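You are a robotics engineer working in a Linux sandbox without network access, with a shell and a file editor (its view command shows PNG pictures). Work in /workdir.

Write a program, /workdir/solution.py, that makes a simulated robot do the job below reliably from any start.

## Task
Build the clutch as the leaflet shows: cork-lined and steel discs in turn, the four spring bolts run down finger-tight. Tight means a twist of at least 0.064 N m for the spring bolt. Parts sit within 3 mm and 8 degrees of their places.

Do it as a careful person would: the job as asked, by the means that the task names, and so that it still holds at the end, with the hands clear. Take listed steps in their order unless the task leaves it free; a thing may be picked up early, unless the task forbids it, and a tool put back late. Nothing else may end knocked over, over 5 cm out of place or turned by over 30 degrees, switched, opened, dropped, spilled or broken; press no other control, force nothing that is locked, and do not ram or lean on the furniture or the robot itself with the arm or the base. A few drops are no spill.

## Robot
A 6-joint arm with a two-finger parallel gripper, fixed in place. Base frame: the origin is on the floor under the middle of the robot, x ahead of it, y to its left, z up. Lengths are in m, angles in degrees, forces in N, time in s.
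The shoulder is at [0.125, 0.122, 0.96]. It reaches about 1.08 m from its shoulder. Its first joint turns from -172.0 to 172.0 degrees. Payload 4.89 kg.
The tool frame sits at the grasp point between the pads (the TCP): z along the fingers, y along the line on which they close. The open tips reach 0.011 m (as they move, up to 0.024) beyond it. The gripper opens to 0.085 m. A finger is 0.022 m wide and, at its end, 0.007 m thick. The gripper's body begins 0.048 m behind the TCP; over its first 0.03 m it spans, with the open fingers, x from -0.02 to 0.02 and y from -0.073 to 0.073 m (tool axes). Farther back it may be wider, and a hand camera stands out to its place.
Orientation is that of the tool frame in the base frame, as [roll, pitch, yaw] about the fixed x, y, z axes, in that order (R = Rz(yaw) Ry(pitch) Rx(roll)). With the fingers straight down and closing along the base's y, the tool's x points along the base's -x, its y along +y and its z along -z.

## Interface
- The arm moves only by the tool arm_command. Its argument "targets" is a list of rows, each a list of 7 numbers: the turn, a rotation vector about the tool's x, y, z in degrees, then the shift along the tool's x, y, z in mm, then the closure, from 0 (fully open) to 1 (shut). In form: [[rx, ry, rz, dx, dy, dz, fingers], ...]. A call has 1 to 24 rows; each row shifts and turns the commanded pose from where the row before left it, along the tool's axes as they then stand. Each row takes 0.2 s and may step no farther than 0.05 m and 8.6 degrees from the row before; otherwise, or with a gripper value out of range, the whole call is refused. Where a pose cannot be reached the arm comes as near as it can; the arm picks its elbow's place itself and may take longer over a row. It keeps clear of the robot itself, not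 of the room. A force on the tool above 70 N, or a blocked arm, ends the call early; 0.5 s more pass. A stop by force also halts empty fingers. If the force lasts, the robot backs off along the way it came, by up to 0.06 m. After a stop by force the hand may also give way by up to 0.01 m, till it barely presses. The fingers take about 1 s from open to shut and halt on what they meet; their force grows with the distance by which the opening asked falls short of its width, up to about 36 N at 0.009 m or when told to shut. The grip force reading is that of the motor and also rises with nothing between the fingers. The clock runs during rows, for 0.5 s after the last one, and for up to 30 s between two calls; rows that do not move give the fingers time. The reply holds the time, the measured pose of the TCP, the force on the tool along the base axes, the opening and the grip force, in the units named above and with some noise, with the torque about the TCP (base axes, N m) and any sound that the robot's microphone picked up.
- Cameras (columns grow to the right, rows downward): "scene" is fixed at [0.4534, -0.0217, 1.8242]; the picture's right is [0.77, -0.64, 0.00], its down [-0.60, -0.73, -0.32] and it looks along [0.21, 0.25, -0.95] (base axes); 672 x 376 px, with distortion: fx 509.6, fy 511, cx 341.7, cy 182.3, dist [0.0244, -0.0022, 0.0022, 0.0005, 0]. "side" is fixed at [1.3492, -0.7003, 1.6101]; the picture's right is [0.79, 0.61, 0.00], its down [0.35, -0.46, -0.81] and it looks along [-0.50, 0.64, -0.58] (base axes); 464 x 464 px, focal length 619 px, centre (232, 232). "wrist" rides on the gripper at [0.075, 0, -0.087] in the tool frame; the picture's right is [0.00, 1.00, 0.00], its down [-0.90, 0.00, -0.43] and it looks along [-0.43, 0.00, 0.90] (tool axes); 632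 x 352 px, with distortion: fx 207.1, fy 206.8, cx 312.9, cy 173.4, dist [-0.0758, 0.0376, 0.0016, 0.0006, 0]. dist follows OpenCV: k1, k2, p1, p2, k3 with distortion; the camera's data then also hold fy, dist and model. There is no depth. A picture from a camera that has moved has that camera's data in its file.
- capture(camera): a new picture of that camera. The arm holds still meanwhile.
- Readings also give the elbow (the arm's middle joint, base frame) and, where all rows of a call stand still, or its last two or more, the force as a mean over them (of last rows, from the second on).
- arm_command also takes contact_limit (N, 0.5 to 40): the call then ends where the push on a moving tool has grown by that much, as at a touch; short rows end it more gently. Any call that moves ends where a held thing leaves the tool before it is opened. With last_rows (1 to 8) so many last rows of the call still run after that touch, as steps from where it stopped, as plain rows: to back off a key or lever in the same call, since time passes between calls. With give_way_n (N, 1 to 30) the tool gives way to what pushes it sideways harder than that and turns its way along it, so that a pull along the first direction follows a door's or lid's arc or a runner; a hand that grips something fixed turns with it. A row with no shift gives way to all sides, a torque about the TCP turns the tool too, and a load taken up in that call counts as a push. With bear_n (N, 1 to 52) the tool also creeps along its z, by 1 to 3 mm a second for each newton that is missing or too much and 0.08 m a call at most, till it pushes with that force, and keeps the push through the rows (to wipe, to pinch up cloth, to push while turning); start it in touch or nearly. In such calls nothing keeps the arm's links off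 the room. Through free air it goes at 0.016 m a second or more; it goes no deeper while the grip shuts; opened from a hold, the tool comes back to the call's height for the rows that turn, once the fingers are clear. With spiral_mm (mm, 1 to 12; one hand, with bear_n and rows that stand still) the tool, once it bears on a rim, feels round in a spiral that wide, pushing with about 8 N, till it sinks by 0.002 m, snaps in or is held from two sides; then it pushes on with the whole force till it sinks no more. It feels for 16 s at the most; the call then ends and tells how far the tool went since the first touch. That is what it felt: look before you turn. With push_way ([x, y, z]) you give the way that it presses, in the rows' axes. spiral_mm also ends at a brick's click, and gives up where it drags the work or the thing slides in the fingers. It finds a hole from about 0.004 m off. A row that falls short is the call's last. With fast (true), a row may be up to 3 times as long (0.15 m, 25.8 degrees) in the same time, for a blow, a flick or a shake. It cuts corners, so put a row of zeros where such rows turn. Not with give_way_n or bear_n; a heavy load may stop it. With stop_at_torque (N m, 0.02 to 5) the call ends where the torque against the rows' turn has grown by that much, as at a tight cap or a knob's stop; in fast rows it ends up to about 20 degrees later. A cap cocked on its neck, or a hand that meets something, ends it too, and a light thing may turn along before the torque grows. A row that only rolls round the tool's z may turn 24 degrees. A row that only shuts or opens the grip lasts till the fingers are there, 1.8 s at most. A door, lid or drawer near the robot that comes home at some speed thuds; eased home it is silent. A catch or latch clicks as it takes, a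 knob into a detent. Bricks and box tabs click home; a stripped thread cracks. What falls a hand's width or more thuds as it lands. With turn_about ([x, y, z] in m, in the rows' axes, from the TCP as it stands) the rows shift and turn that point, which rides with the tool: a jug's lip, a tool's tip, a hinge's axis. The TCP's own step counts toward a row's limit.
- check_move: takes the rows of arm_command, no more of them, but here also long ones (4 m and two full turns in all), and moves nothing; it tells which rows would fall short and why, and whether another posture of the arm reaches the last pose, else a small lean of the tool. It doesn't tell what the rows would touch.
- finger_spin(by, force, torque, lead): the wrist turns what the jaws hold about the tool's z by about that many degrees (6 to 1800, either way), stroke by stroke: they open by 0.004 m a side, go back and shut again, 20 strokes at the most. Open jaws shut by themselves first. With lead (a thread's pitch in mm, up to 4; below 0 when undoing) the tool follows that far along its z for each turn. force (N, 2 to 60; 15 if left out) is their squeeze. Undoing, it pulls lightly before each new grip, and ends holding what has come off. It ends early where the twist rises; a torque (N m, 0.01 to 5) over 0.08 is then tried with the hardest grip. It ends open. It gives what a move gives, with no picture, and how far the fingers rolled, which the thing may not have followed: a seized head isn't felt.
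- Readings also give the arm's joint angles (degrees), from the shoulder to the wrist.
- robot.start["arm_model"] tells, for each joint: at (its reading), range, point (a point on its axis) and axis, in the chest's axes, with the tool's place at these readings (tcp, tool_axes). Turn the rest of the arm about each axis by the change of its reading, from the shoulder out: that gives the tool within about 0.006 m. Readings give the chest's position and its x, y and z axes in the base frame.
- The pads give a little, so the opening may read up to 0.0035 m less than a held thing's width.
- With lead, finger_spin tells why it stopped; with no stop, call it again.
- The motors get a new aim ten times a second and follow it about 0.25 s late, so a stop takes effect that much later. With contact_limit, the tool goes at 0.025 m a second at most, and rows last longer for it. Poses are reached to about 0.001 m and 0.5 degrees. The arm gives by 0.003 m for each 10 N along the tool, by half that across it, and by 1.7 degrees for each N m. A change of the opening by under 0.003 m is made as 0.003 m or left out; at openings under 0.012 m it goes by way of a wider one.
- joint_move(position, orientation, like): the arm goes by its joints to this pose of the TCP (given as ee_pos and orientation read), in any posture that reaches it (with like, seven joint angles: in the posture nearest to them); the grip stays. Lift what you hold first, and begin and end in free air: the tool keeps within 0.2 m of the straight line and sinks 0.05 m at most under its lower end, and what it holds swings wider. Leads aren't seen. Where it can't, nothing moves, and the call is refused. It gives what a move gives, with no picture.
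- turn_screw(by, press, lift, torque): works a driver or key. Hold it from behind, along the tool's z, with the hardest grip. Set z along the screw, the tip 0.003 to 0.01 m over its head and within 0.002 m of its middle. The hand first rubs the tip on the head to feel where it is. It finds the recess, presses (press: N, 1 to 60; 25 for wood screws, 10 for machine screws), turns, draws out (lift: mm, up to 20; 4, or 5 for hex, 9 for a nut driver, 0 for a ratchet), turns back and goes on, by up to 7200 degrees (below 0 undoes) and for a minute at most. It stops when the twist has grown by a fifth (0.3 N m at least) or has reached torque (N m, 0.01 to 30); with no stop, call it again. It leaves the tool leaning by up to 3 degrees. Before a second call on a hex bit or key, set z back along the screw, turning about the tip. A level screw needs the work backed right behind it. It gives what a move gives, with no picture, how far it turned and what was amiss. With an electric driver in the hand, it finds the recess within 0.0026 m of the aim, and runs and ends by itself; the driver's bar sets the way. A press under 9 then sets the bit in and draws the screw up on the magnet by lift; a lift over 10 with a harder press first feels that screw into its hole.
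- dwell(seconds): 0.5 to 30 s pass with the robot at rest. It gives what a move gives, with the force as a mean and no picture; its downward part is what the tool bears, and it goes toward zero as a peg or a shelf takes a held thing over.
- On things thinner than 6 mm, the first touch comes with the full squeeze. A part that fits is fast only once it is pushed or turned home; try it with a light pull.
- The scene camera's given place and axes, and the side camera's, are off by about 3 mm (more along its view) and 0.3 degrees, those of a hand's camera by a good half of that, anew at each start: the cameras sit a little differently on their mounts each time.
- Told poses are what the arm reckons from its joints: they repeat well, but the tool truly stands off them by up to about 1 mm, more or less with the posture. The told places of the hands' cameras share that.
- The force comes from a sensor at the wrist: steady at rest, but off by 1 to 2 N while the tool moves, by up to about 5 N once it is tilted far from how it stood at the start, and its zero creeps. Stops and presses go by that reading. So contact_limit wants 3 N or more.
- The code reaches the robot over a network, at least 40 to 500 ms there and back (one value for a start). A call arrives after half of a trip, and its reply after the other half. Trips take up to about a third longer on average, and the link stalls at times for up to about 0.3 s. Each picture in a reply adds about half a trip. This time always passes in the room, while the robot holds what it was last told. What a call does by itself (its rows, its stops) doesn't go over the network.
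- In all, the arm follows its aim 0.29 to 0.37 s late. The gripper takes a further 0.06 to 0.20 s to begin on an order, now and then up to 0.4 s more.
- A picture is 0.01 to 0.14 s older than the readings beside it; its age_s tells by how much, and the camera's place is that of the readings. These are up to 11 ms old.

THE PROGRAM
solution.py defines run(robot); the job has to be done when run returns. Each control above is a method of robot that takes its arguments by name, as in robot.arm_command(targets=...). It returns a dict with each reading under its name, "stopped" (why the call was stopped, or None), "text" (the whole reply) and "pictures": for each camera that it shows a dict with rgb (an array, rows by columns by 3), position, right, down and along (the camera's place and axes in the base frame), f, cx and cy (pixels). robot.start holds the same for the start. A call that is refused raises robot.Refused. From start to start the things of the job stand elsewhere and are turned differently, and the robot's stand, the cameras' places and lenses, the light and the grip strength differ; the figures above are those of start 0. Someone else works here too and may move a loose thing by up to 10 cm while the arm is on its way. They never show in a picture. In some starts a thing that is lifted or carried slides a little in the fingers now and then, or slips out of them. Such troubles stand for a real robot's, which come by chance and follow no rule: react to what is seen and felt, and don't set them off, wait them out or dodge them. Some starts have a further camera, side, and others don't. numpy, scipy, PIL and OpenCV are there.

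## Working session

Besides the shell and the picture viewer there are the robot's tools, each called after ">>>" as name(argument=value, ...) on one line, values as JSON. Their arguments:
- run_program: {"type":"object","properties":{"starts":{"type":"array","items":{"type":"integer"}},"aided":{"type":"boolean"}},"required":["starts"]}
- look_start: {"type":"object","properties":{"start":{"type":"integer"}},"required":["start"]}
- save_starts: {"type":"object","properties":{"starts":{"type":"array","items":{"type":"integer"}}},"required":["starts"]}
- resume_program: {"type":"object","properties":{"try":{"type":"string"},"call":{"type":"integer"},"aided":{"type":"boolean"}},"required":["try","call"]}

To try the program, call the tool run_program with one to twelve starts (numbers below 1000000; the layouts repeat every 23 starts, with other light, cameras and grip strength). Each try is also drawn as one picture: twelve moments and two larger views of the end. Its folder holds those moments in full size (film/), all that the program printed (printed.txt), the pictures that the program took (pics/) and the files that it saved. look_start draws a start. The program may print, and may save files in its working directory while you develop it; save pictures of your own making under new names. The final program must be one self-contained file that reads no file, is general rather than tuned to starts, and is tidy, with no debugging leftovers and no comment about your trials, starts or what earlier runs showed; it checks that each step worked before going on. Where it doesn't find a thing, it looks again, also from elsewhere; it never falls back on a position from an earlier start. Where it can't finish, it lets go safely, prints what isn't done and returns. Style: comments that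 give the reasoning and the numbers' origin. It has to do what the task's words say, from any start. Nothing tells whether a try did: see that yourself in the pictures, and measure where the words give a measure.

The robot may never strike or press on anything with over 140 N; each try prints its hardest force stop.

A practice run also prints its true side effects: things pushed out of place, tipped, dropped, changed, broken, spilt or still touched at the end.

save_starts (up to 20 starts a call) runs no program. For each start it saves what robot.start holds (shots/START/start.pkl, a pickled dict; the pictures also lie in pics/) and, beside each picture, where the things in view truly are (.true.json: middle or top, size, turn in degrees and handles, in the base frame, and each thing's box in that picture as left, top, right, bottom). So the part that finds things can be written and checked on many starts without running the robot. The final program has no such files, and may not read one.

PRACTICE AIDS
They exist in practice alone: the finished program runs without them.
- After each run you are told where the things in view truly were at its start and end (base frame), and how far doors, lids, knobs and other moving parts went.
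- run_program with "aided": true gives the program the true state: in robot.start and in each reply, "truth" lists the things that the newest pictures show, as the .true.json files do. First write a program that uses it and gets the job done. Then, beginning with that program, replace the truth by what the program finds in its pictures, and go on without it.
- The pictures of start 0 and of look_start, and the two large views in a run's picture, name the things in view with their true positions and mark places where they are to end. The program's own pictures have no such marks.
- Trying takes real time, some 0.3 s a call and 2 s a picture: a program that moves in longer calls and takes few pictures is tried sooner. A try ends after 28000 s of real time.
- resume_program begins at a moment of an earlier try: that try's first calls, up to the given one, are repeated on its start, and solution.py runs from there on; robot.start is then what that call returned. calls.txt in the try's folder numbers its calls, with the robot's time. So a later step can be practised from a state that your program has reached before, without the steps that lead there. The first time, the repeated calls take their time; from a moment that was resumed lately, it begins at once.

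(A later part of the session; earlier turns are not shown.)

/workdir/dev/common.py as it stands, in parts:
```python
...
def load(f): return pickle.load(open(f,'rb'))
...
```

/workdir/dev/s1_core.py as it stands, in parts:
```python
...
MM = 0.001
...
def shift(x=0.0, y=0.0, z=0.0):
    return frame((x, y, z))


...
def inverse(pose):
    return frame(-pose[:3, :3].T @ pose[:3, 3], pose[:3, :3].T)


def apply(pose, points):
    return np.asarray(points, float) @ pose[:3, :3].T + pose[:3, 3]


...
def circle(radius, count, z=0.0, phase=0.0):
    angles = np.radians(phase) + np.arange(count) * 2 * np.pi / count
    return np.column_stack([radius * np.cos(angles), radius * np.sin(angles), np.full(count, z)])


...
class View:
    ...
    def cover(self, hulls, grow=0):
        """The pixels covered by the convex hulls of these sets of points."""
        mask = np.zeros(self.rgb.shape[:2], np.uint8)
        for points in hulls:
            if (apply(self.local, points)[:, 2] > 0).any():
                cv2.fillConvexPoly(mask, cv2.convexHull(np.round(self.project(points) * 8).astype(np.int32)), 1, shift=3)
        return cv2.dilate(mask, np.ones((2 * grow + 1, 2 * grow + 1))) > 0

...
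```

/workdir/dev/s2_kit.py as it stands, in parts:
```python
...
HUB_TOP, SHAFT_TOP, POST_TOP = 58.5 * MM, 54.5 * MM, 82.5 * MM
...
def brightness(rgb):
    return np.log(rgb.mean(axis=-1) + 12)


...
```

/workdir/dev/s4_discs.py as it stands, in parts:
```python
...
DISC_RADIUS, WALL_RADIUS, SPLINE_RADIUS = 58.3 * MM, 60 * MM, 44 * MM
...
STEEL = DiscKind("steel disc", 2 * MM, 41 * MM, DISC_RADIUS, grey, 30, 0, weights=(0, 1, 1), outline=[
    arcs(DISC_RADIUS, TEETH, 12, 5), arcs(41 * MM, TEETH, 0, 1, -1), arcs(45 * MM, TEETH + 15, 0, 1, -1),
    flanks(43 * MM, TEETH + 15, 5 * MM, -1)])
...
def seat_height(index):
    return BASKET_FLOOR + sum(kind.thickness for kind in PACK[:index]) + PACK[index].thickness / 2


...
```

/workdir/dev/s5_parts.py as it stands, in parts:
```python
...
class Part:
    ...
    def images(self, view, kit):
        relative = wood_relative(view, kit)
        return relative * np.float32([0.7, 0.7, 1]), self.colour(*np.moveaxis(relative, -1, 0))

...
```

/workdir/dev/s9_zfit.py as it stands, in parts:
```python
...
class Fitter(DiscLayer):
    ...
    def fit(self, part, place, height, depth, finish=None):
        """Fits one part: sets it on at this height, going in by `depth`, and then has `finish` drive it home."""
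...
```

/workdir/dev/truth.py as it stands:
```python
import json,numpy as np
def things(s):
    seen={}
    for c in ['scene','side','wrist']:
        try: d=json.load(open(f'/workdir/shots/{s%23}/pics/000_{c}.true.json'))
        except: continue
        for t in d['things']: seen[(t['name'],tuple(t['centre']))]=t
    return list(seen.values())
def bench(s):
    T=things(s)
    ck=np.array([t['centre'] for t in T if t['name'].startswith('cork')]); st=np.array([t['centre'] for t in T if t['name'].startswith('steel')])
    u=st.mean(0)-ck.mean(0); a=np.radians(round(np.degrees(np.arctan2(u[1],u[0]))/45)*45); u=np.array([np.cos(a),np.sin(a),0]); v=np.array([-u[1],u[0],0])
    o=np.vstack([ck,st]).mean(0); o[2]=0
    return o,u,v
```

```bash
cd /workdir/dev; cat > t_x.py <<'E'
from common import *
G=load('/tmp/G.pkl'); import collections; R=collections.defaultdict(list)
print([(g['n'],g['T'][1],g['T'][0].round().tolist()) for g in G if g['lab']=='up' and g['n']%2])
def vals(views,kit,index):
    seat=seat_height(index); images=[]
    for view in views:
        image=brightness(view.rgb); image[view.cover([apply(kit, np.vstack([circle(SPLINE_RADIUS + MM, 24, z) for z in (HUB_TOP, seat)]))])] = np.nan; images.append(image)
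    home=STEEL.fit(views, kit @ shift(z=seat), (0.7 * MM, 0.7 * MM, 0, 0, 0, 1), images, count=60, rounds=6)[1]
    def pen(poses):
        L=inverse(kit)@poses; t=np.degrees(np.arccos(np.clip(np.abs(L[:,2,2]),0,1)))
        return .04*(np.maximum(np.hypot(L[:,0,3],L[:,1,3])/MM-2.5,0)+np.maximum(np.abs(t-11.5)-2.5,0)+np.maximum(np.abs(L[:,2,3]-max(.0507,seat+.0115))/MM-3,0))
    w=STEEL.fit(views, kit @ shift(z=max(.0507,seat+.0115)), (MM,MM,1.5*MM,9,9,2), images, pen, count=300)[1]
    return home,w
for g in G:
    if g['n']%2 and g['lab'] in('seated','up'):
        V=[view(f) for f in g['views']]
        R[g['lab'],1].append(vals(V[:1],V[0].kit,g['n']))
        if len(V)>1: R[g['lab'],2].append(vals(V,V[0].kit,g['n']))
for k,v in R.items():
    v=np.array(v); print(k,len(v),'home',np.percentile(v[:,0],[0,10,50,90,100]).round(2),'wedge',np.percentile(v[:,1],[0,10,50,90,100]).round(2),'diff',np.percentile(v[:,1]-v[:,0],[0,10,50,90,100]).round(2))
E
python3 t_x.py
```

```text
[(1, 11, [-1.0, -0.0, 49.0]), (1, 11, [1.0, 0.0, 50.0]), (1, 12, [-0.0, 0.0, 50.0]), (3, 12, [-7.0, 4.0, 75.0]), (3, 3, [-3.0, 7.0, 62.0]), (1, 12, [0.0, -0.0, 50.0]), (5, 12, [-7.0, 3.0, 75.0]), (5, 3, [-6.0, 3.0, 62.0]), (1, 11, [1.0, 0.0, 50.0]), (1, 11, [0.0, 1.0, 51.0]), (1, 11, [1.0, -0.0, 50.0]), (1, 12, [-1.0, 1.0, 51.0]), (1, 11, [-0.0, -1.0, 49.0]), (1, 11, [-0.0, 0.0, 50.0]), (1, 12, [1.0, 0.0, 50.0]), (1, 12, [0.0, -0.0, 50.0]), (1, 11, [0.0, -0.0, 49.0])]
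('seated', 1) 63 home [0.08 0.1  0.15 0.22 0.24] wedge [0.09 0.11 0.12 0.14 0.18] diff [-0.15 -0.1  -0.02  0.02  0.04]
('up', 1) 17 home [-0.06 -0.02  0.02  0.06  0.06] wedge [0.03 0.15 0.22 0.25 0.28] diff [0.09 0.13 0.2  0.22 0.23]
('up', 2) 17 home [-0.02 -0.    0.04  0.05  0.07] wedge [0.06 0.13 0.22 0.23 0.27] diff [0.06 0.12 0.18 0.21 0.22]
('seated', 2) 16 home [0.05 0.05 0.07 0.14 0.17] wedge [0.07 0.07 0.09 0.12 0.14] diff [-0.03 -0.02  0.01  0.03  0.03]
```

```bash
cd /workdir; ls dev; wc -l dev/s*.py dev/x_*.py; cat dev/build.sh dev/final.sh
```

```text
build.sh
calls.py
cam.py
common.py
dry.py
final.sh
jj.py
kin.py
kl.py
lib0.py
m1.py
m2.py
m3.py
m4.py
m5.py
out.sh
s1_core.py
s2_kit.py
s3_fixtures.py
s4_discs.py
s5_parts.py
s6_move.py
s7_survey.py
s8_handle.py
s9_discs.py
s9_zfit.py
s9_zrun.py
seeds.py
show.py
step.sh
stops.sh
sum.sh
t_a.py
t_cal.py
t_cand.py
t_col.py
t_col2.py
t_dims.py
t_dry.py
t_dry2.py
t_fit.py
t_fix.py
t_kin.py
t_leaf.py
t_parts.py
t_rack.py
t_ring.py
t_seat.py
t_where.py
t_x.py
truth.py
x_all.py
x_base.py
x_close.py
x_disc.py
x_drop.py
x_r1.py
x_small.py
x_survey.py
x_t.py
   446 dev/s1_core.py
   161 dev/s2_kit.py
    82 dev/s3_fixtures.py
   167 dev/s4_discs.py
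   129 dev/s5_parts.py
   156 dev/s6_move.py
   158 dev/s7_survey.py
   266 dev/s8_handle.py
   255 dev/s9_discs.py
   195 dev/s9_zfit.py
    29 dev/s9_zrun.py
    31 dev/seeds.py
    15 dev/show.py
    30 dev/x_all.py
    57 dev/x_base.py
    19 dev/x_close.py
    18 dev/x_disc.py
    17 dev/x_drop.py
    16 dev/x_r1.py
    60 dev/x_small.py
    20 dev/x_survey.py
    15 dev/x_t.py
  2342 total
#!/bin/bash
cd /workdir/dev; cat s[0-9]*_*.py "$@" > ../solution.py; python3 -m py_compile ../solution.py && wc -l ../solution.py
#!/bin/bash
cd /workdir/dev; cat s[0-9]*_*.py | grep -v -E '^\s*if DEBUG|^DEBUG = None' > ../solution.py; python3 -m py_compile ../solution.py && wc -l ../solution.py; grep -n "DEBUG\|self.note" ../solution.py
```

```bash
cd /workdir/dev; cat s1_core.py
```

```text
import contextlib
import copy
import itertools

import cv2
import numpy as np
from scipy import ndimage, optimize
from scipy.spatial.transform import Rotation

DEBUG = None
MM = 0.001
EX, EY, UP = np.eye(3)


class GiveUp(Exception):
    """A step cannot be finished."""


class Balked(GiveUp):
    """A move cannot be made; another way of going about the step may still do."""


class Lost(Exception):
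    """The held part has left the fingers."""


# ---------------------------------------------------------------- geometry

def unit(vector):
    return np.asarray(vector, float) / np.linalg.norm(vector)


def heading(degrees):
    return np.array([np.cos(np.radians(degrees)), np.sin(np.radians(degrees)), 0.0])


def azimuth(vector):
    return np.degrees(np.arctan2(vector[1], vector[0]))


def wrap(angle, period=360.0):
    return (angle + period / 2) % period - period / 2


def frame(origin=(0, 0, 0), axes=np.eye(3)):
    pose = np.eye(4)
    pose[:3, :3], pose[:3, 3] = axes, origin
    return pose


def turn(axis, degrees):
    return frame(axes=Rotation.from_rotvec(unit(axis) * np.radians(degrees)).as_matrix())


def shift(x=0.0, y=0.0, z=0.0):
    return frame((x, y, z))


def frame_zx(origin, z_axis, x_hint):
    z_axis = unit(z_axis)
    y_axis = unit(np.cross(z_axis, x_hint))
    return frame(origin, np.column_stack([np.cross(y_axis, z_axis), y_axis, z_axis]))


def level(origin, yaw=0.0):
    return frame_zx(origin, UP, heading(yaw))


def downward(origin, yaw):
    """Fingers straight down, with the camera's side of the hand toward `yaw`."""
    return frame_zx(origin, -UP, heading(yaw))


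def inverse(pose):
    return frame(-pose[:3, :3].T @ pose[:3, 3], pose[:3, :3].T)


def apply(pose, points):
    return np.asarray(points, float) @ pose[:3, :3].T + pose[:3, 3]


def moved(pose, offset):
    return frame(pose[:3, 3] + offset, pose[:3, :3])


def sideways(pose, goal):
    return np.linalg.norm((pose - goal)[:2, 3])


def nudge(six):
    """The small motion given as a shift (m) and a rotation vector (rad)."""
    return frame(six[:3], Rotation.from_rotvec(six[3:6]).as_matrix())


def nudges(rows):
    """The same for many rows at once."""
    poses = np.tile(np.eye(4), (len(rows), 1, 1))
    poses[:, :3, :3], poses[:, :3, 3] = Rotation.from_rotvec(rows[:, 3:6]).as_matrix(), rows[:, :3]
    return poses


def as_six(pose):
    return np.r_[pose[:3, 3], Rotation.from_matrix(pose[:3, :3]).as_rotvec()]


def straight(start, end, step, turn_step=8.0):
    """Poses along the straight way from start (left out) to end."""
    six = as_six(inverse(start) @ end)
    count = int(np.ceil(max(np.linalg.norm(six[:3]) / step, np.degrees(np.linalg.norm(six[3:])) / turn_step, 1)))
    return [start @ nudge(six * k / count) for k in range(1, count + 1)]


def circle(radius, count, z=0.0, phase=0.0):
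    angles = np.radians(phase) + np.arange(count) * 2 * np.pi / count
    return np.column_stack([radius * np.cos(angles), radius * np.sin(angles), np.full(count, z)])


# ---------------------------------------------------------------- the hand's shape

FULL_OPENING = 85.3 * MM
PAD_HALF_WIDTH, PAD_THICKNESS = 11 * MM, 7 * MM
CAMERA_IN_TOOL = frame_zx((0.075, 0, -0.087), (-0.43, 0, 0.90), EY)


def tip_reach(opening):
    """How far the finger tips stand beyond the TCP. They swing on 57 mm links: 11 mm open, 24 mm shut."""
    sag = 57.15 - np.sqrt(57.15 ** 2 - (opening / MM / 2 - 4.9) ** 2)
    return (24 - 0.92 * sag) * MM


def hand_spheres(opening):
    """Rows of x, y, z and radius that cover the hand in the tool frame, measured in mm on pictures of it."""
    half, tip = opening / MM / 2, tip_reach(opening) / MM
    knuckle = np.array([0, 55.5 + 0.24 * half, -70 - 0.45 * half])
    elbow = np.array([0, half + 22, tip - 54])
    finger = [(x, half + 3.5, tip - back, 3.5) for x in (-8, -4, 0, 4, 8) for back in (3, 9, 16, 24, 32)]
    finger += [(x, half + 9, tip - back, 4) for x in (-4, 4) for back in (11, 18, 26, 34)]
    finger += [(x, half + 8, tip - 46, 10) for x in (-8, 8)]
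    finger += [(x, *(elbow + (knuckle - elbow) * part)[1:], 10) for x in (-7, 7) for part in (0, 0.25, 0.5, 0.75, 1)]
    finger += [(x, half / 2 + 9, -50, 11) for x in (-9, 9)] + [(0, 24, -68, 20), (0, 26, -90, 20)]
    body = [(0, 0, -66, 20), (-45, 0, -92, 20), (-45, 0, -112, 20), (85, 0, -98, 24), (58, 0, -118, 12)]
    body += [(0, 0, z, 41) for z in range(-125, -250, -20)]
    return np.array(finger + [(x, -y, z, r) for x, y, z, r in finger] + body) * MM


OPEN_HAND = hand_spheres(FULL_OPENING)[hand_spheres(FULL_OPENING)[:, 3] > 5 * MM]


def lowest_tip(pose, opening):
    corners = [(x, y * (opening / 2 + PAD_THICKNESS), tip_reach(opening)) for x in (-PAD_HALF_WIDTH, PAD_HALF_WIDTH) for y in (-1, 1)]
    return apply(pose, corners)[:, 2].min()


def place_spheres(pose, spheres):
    return np.column_stack([apply(pose, spheres[:, :3]), spheres[:, 3]])


class Solid:
    """A box standing on the plane z = 0 of its frame; rounding its upright edges fully makes a cylinder or tube."""

    def __init__(self, pose, half_x, half_y, height, rounding=0.0, bore=-1.0):
        self.pose, self.local, self.bore = pose, inverse(pose), bore
        self.half, self.height, self.rounding = np.array([half_x, half_y]), height, rounding
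        self.bounds = self.corners().min(axis=0), self.corners().max(axis=0)

    @classmethod
    def cylinder(cls, foot, radius, height, bore=-1.0):
        return cls(frame(foot), radius, radius, height, radius, bore)

    def corners(self):
        """Points whose convex hull is the solid."""
        ring = circle(1.0, 24, phase=7.5)[:, :2]
        flat = np.sign(ring) * (self.half - self.rounding) + ring * self.rounding
        return apply(self.pose, np.vstack([np.column_stack([flat, np.full(24, z)]) for z in (0, self.height)]))

    def distance(self, points):
        local = apply(self.local, points)
        out = np.abs(local[..., :2]) - self.half + self.rounding
        side = np.linalg.norm(np.maximum(out, 0), axis=-1) + np.minimum(out.max(axis=-1), 0) - self.rounding
        side = np.maximum(side, self.bore - np.linalg.norm(local[..., :2], axis=-1))
        over = np.abs(local[..., 2] - self.height / 2) - self.height / 2
        return np.hypot(np.maximum(side, 0), np.maximum(over, 0)) + np.minimum(np.maximum(side, over), 0)


def clearance(spheres, solids):
    """The least gap between the spheres and the solids, up to 0.05 m."""
    low, high = (spheres[:, :3] - spheres[:, 3:]).min(axis=0) - 0.05, (spheres[:, :3] + spheres[:, 3:]).max(axis=0) + 0.05
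    near = [solid for solid in solids if (solid.bounds[0] < high).all() and (solid.bounds[1] > low).all()]
    return min([0.05] + [(solid.distance(spheres[:, :3]) - spheres[:, 3]).min() for solid in near])


# ---------------------------------------------------------------- the arm

class Kinematics:
    """Closed-form model of the six-joint arm, elbow up, with its lengths read from the robot's own model."""

    REAL_JOINTS = [0, 1, 3, 4, 5, 6]  # the third of the seven readings never moves

    def __init__(self, start):
        model = start["arm_model"]
        points, axes = (np.array(model[key])[self.REAL_JOINTS] for key in ("point", "axis"))
        self.limits = np.array(model["range"], float)[self.REAL_JOINTS]
        # By check_move, the arm meets the robot's body when swung or leant back farther, and itself when folded more.
        self.limits[0], self.limits[1, 0], self.limits[4, 1] = (-106, 106), -15, 149
        self.shoulder = np.array([*points[0, :2], points[1, 2]]) + start["chest position"]
        side = axes[1]
        self.upper, self.fore = (np.linalg.norm(np.cross(points[k + 1] - points[k], side)) for k in (1, 2))
        self.offset = (points[4] - points[0]) @ side
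        self.wrist = (points[3] - points[5]) @ axes[4]
        self.tool = (model["tcp"] - points[4]) @ axes[5]

    def chain(self, joints):
        """The elbow, the first wrist joint, the wrist's corner, its centre, and the tool's pose."""
        base, lift, bend, pitch, swing, roll = np.radians(joints)
        ahead, side = np.array([np.cos(base), np.sin(base), 0]), np.array([-np.sin(base), np.cos(base), 0])
        elbow = self.shoulder + self.upper * (np.sin(lift) * ahead + np.cos(lift) * UP)
        first = elbow + self.fore * (np.sin(lift + bend) * ahead + np.cos(lift + bend) * UP)
        slope = lift + bend - pitch
        link, normal = np.cos(slope) * ahead - np.sin(slope) * UP, np.sin(slope) * ahead + np.cos(slope) * UP
        corner = first + self.offset * side
        centre = corner + self.wrist * link
        z_axis, across = np.cos(swing) * side - np.sin(swing) * normal, np.cos(swing) * normal + np.sin(swing) * side
        x_axis, y_axis = -np.cos(roll) * link + np.sin(roll) * across, np.sin(roll) * link + np.cos(roll) * across
        pose = frame(centre + self.tool * z_axis, np.column_stack([x_axis, y_axis, z_axis]))
        return elbow, first, corner, centre, pose

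    def pose(self, joints):
        return self.chain(joints)[-1]

    def link_spheres(self, joints):
        """Spheres that cover the forearm (the first six) and the wrist."""
        elbow, first, corner, centre, _ = self.chain(joints)
        parts = [(elbow, first, 6, 0.055), (first, corner, 3, 0.06), (corner, centre, 3, 0.06)]
        return np.vstack([np.column_stack([np.linspace(a, b, n), np.full(n, r)]) for a, b, n, r in parts])

    def solve(self, pose, margin=4.0):
        """Joint angles for this pose, `margin` degrees inside their ranges, or None."""
        z_axis = pose[:3, 2]
        centre = pose[:3, 3] - self.tool * z_axis - self.shoulder
        if np.hypot(*centre[:2]) < 1.5 * self.offset:
            return None
        base = np.arctan2(centre[1], centre[0]) - np.arcsin(self.offset / np.hypot(*centre[:2]))
        ahead, side = np.array([np.cos(base), np.sin(base), 0]), np.array([-np.sin(base), np.cos(base), 0])
        swing = np.arccos(np.clip(z_axis @ side, -1, 1))
        if np.sin(swing) < 0.17:  # within 10 degrees of the wrist's singular posture
            return None
        normal = (np.cos(swing) * side - z_axis) / np.sin(swing)
        slope = np.arctan2(normal @ ahead, normal[2])
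        link = np.cos(slope) * ahead - np.sin(slope) * UP
        out, high = (centre - self.wrist * link) @ ahead, (centre - self.wrist * link)[2]
        cosine = (out ** 2 + high ** 2 - self.upper ** 2 - self.fore ** 2) / (2 * self.upper * self.fore)
        if abs(cosine) > np.cos(np.radians(8 + margin)):  # a nearly straight elbow follows poorly
            return None
        bend = np.arccos(cosine)
        lift = np.arctan2(out, high) - np.arctan2(self.fore * np.sin(bend), self.upper + self.fore * cosine)
        roll = np.arctan2(pose[:3, 1] @ link, -pose[:3, 0] @ link)
        joints = np.degrees([base, lift, bend, lift + bend - slope, swing, roll])
        inside = (joints > self.limits[:, 0] + margin) & (joints < self.limits[:, 1] - margin)
        return joints if inside.all() else None


class Arm:
    """Turns poses into rows, and keeps track of the commanded pose from which the rows count."""

    def __init__(self, robot):
        self.robot, self.kinematics = robot, Kinematics(robot.start)
        self.closure = 1 - min(robot.start["grip_width"] / FULL_OPENING, 1)
        self.holding = False
        self.random = np.random.default_rng(0)
        self.read(robot.start)
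        self.anchor()

    def read(self, reply):
        self.reply = reply
        self.pose = frame(reply["ee_pos"], Rotation.from_euler("xyz", reply["orientation"], degrees=True).as_matrix())
        self.joints = np.array(reply["joint angles"])[Kinematics.REAL_JOINTS]
        self.force, self.width = np.array(reply["contact_force"]), reply["grip_width"]
        return reply

    def anchor(self):
        """After a stop the commanded pose is known only from the readings."""
        self.aim, self.moves_since_anchor = self.pose, 0

    def send(self, poses, closure=None, **options):
        """Runs through the poses; returns why the arm stopped early, or None."""
        self.closure = self.closure if closure is None else float(closure)
        rows, last = [], self.aim
        for pose in poses:
            six = as_six(inverse(last) @ pose)
            rows.append([*np.degrees(six[3:]).tolist(), *(six[:3] / MM).tolist(), self.closure])
            last = pose
        self.aim = last
        for first in range(0, len(rows), 24):
            stopped = self.read(self.robot.arm_command(targets=rows[first:first + 24], **options))["stopped"]
            if stopped:
                self.anchor()
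                return stopped
        return None

    def glide(self, poses, **options):
        """A move through free air: the reading then refines the estimate of the commanded pose."""
        stopped = self.send(poses, **options)
        if not stopped:
            self.moves_since_anchor += 1
            error = as_six(inverse(self.aim) @ self.pose)
            beyond_rounding = np.abs(error[:3]).max() > 1.2 * MM or np.abs(error[3:]).max() > np.radians(0.7)
            self.aim = self.aim @ nudge(error * (0.8 if beyond_rounding else max(0.5 / self.moves_since_anchor, 0.1)))
        return stopped

    def line(self, pose, step=30 * MM, **options):
        return self.glide(straight(self.aim, pose, step), **options)

    def settle(self, pose, error_of, tolerance, tries=8):
        """Moves are rounded to about a millimetre; a small detour with a turn in it rounds them anew."""
        for attempt in range(tries):
            if error_of(self.pose) < tolerance * (1 + attempt / tries):
                return
            detour = moved(pose, 2 * MM * UP) @ turn(self.random.normal(size=3), 2.0)
            self.glide(straight(self.aim, moved(detour, self.random.uniform(-2, 2, 3) * [MM, MM, 0]), 30 * MM) + [pose])

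    def open_to(self, opening):
        self.send([self.aim], closure=np.clip(1 - opening / FULL_OPENING, 0, 1))

    def rest_force(self):
        return np.array(self.read(self.robot.dwell(seconds=0.5))["contact_force"])


# ---------------------------------------------------------------- pictures

def read_pixels(image, pixels):
    flat = pixels.reshape(-1, 2)
    rows = np.resize(flat, (len(flat) // 1024 + 1, 1024, 2)).astype(np.float32)  # remap wants an oblong
    values = cv2.remap(image, rows, None, cv2.INTER_LINEAR, borderValue=(np.nan,) * 4)
    return values.reshape(-1, *image.shape[2:])[:len(flat)].reshape(*pixels.shape[:-1], *image.shape[2:])


class View:
    """A picture with its camera; `mount` corrects the camera's told pose, in the camera's own axes."""

    def __init__(self, picture, mount=np.eye(4)):
        self.rgb = np.array(picture["rgb"], np.float32)
        left, _, right = np.linalg.svd(np.column_stack([picture["right"], picture["down"], picture["along"]]))
        self.told = frame(picture["position"], left @ right)
        self.focal = np.array([picture["f"], picture.get("fy", picture["f"])])
        self.centre = np.array([picture["cx"], picture["cy"]])
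        self.distortion = np.array(picture.get("dist", np.zeros(5)), float)
        self.remount(mount)

    def remount(self, mount):
        self.pose = self.told @ mount
        self.local, self.position = inverse(self.pose), self.pose[:3, 3]

    def project(self, points):
        local = apply(self.local, points)
        depth = np.maximum(local[..., 2], 1e-3)
        x, y = np.clip(local[..., 0] / depth, -3, 3), np.clip(local[..., 1] / depth, -3, 3)
        k1, k2, p1, p2, k3 = self.distortion
        r2 = x * x + y * y
        gain = 1 + r2 * (k1 + r2 * (k2 + r2 * k3))
        bent = np.stack([x * gain + 2 * p1 * x * y + p2 * (r2 + 2 * x * x),
                         y * gain + p1 * (r2 + 2 * y * y) + 2 * p2 * x * y], axis=-1)
        return bent * self.focal + self.centre

    def rays(self, pixels):
        pixels = np.asarray(pixels, float)
        matrix = np.array([[self.focal[0], 0, self.centre[0]], [0, self.focal[1], self.centre[1]], [0, 0, 1]])
        flat = cv2.undistortPoints(pixels.reshape(-1, 1, 2), matrix, self.distortion).reshape(-1, 2)
        return (np.column_stack([flat, np.ones(len(flat))]) @ self.pose[:3, :3].T).reshape(*pixels.shape[:-1], 3)

    def at_height(self, pixels, z):
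        rays = self.rays(pixels)
        return self.position + rays * ((z - self.position[2]) / rays[..., 2:])

    def sample(self, points, image=None):
        """The picture's (or a like-sized image's) values where these points appear; NaN outside it."""
        return read_pixels(self.rgb if image is None else image, self.project(points))

    def cover(self, hulls, grow=0):
        """The pixels covered by the convex hulls of these sets of points."""
        mask = np.zeros(self.rgb.shape[:2], np.uint8)
        for points in hulls:
            if (apply(self.local, points)[:, 2] > 0).any():
                cv2.fillConvexPoly(mask, cv2.convexHull(np.round(self.project(points) * 8).astype(np.int32)), 1, shift=3)
        return cv2.dilate(mask, np.ones((2 * grow + 1, 2 * grow + 1))) > 0

    def blank_hand(self, opening):
        """Blanks the pixels in which the hand's own camera sees the fingers."""
        mask = np.zeros(self.rgb.shape[:2], np.uint8)
        tool = self.told @ inverse(CAMERA_IN_TOOL)
        spheres = place_spheres(tool, hand_spheres(opening))
        for centre, radius in zip(spheres[:, :3], spheres[:, 3] + 4 * MM):
            depth = apply(self.local, centre)[2]
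            if depth > 30 * MM:
                cv2.circle(mask, self.project(centre).astype(int).tolist(), int(self.focal[0] * radius / depth), 1, -1)
        self.rgb[mask > 0] = np.nan

    def without(self, solids, grow=1):
        """A copy in which these solids are blanked."""
        other = copy.copy(self)
        other.rgb = np.where(self.cover([solid.corners() for solid in solids], grow)[..., None], np.float32("nan"), self.rgb)
        return other


class Patch:
    """A grid on the plane z = 0 of a frame, for redrawing pictures as seen square to that plane."""

    def __init__(self, pose, half_x, half_y, cell):
        self.pose, self.cell = pose, cell
        self.x, self.y = np.meshgrid(*(np.arange(-round(h / cell), round(h / cell) + 1) * cell for h in (half_x, half_y)))
        self.points = apply(pose, np.stack([self.x, self.y, 0 * self.x], axis=-1))

    def point(self, row, column):
        return apply(self.pose, (self.x[0, 0] + column * self.cell, self.y[0, 0] + row * self.cell, 0))


def peak(image):
    """Row and column of the highest value, between the cells, and that value."""
    row, column = np.unravel_index(np.argmax(image), image.shape)
    near = np.pad(image, 1, mode="edge")[row:row + 3, column:column + 3]
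    steps = [(a - c) / min(2 * (a - 2 * b + c), -1e-12) for a, b, c in (near[:, 1], near[1])]
    return row + steps[0], column + steps[1], image[row, column]


def correlate(image, template, mask=None):
    """Normalised correlation of the template, centred on each cell of the image."""
    image = np.where(np.isnan(image), np.nanmean(image) if np.isfinite(image).any() else 0, image).astype(np.float32)
    weight = np.ones_like(template, np.float32) if mask is None else mask.astype(np.float32)
    weight = weight / weight.sum()
    template = template - (template * weight).sum()
    template = (template / np.sqrt((template ** 2 * weight).sum())).astype(np.float32)
    image = image - image.mean()
    spread = cv2.filter2D(image ** 2, -1, weight) - cv2.filter2D(image, -1, weight) ** 2
    return cv2.filter2D(image, -1, template * weight) / np.sqrt(np.maximum(spread, 0) + 0.02 * image.var() + 1e-9)


def search(score, middle, spread, count=600, rounds=14, seed=0):
    """Maximises a score of many parameter rows at once by the cross-entropy method; returns the row and its score."""
    random = np.random.default_rng(seed)
    rows = middle + random.normal(size=(4 * count, len(middle))) * spread
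    for _ in range(rounds):
        scores = score(rows)
        order = np.argsort(-scores)[:count // 12]
        best, top = rows[order], scores[order[0]]
        pick = best[random.integers(len(best), size=(3, count))]
        rows = np.vstack([best, pick[0] + 0.5 * (pick[1] - pick[2]) + 0.01 * random.normal(size=pick[0].shape) * spread])
    return best[0], top
```

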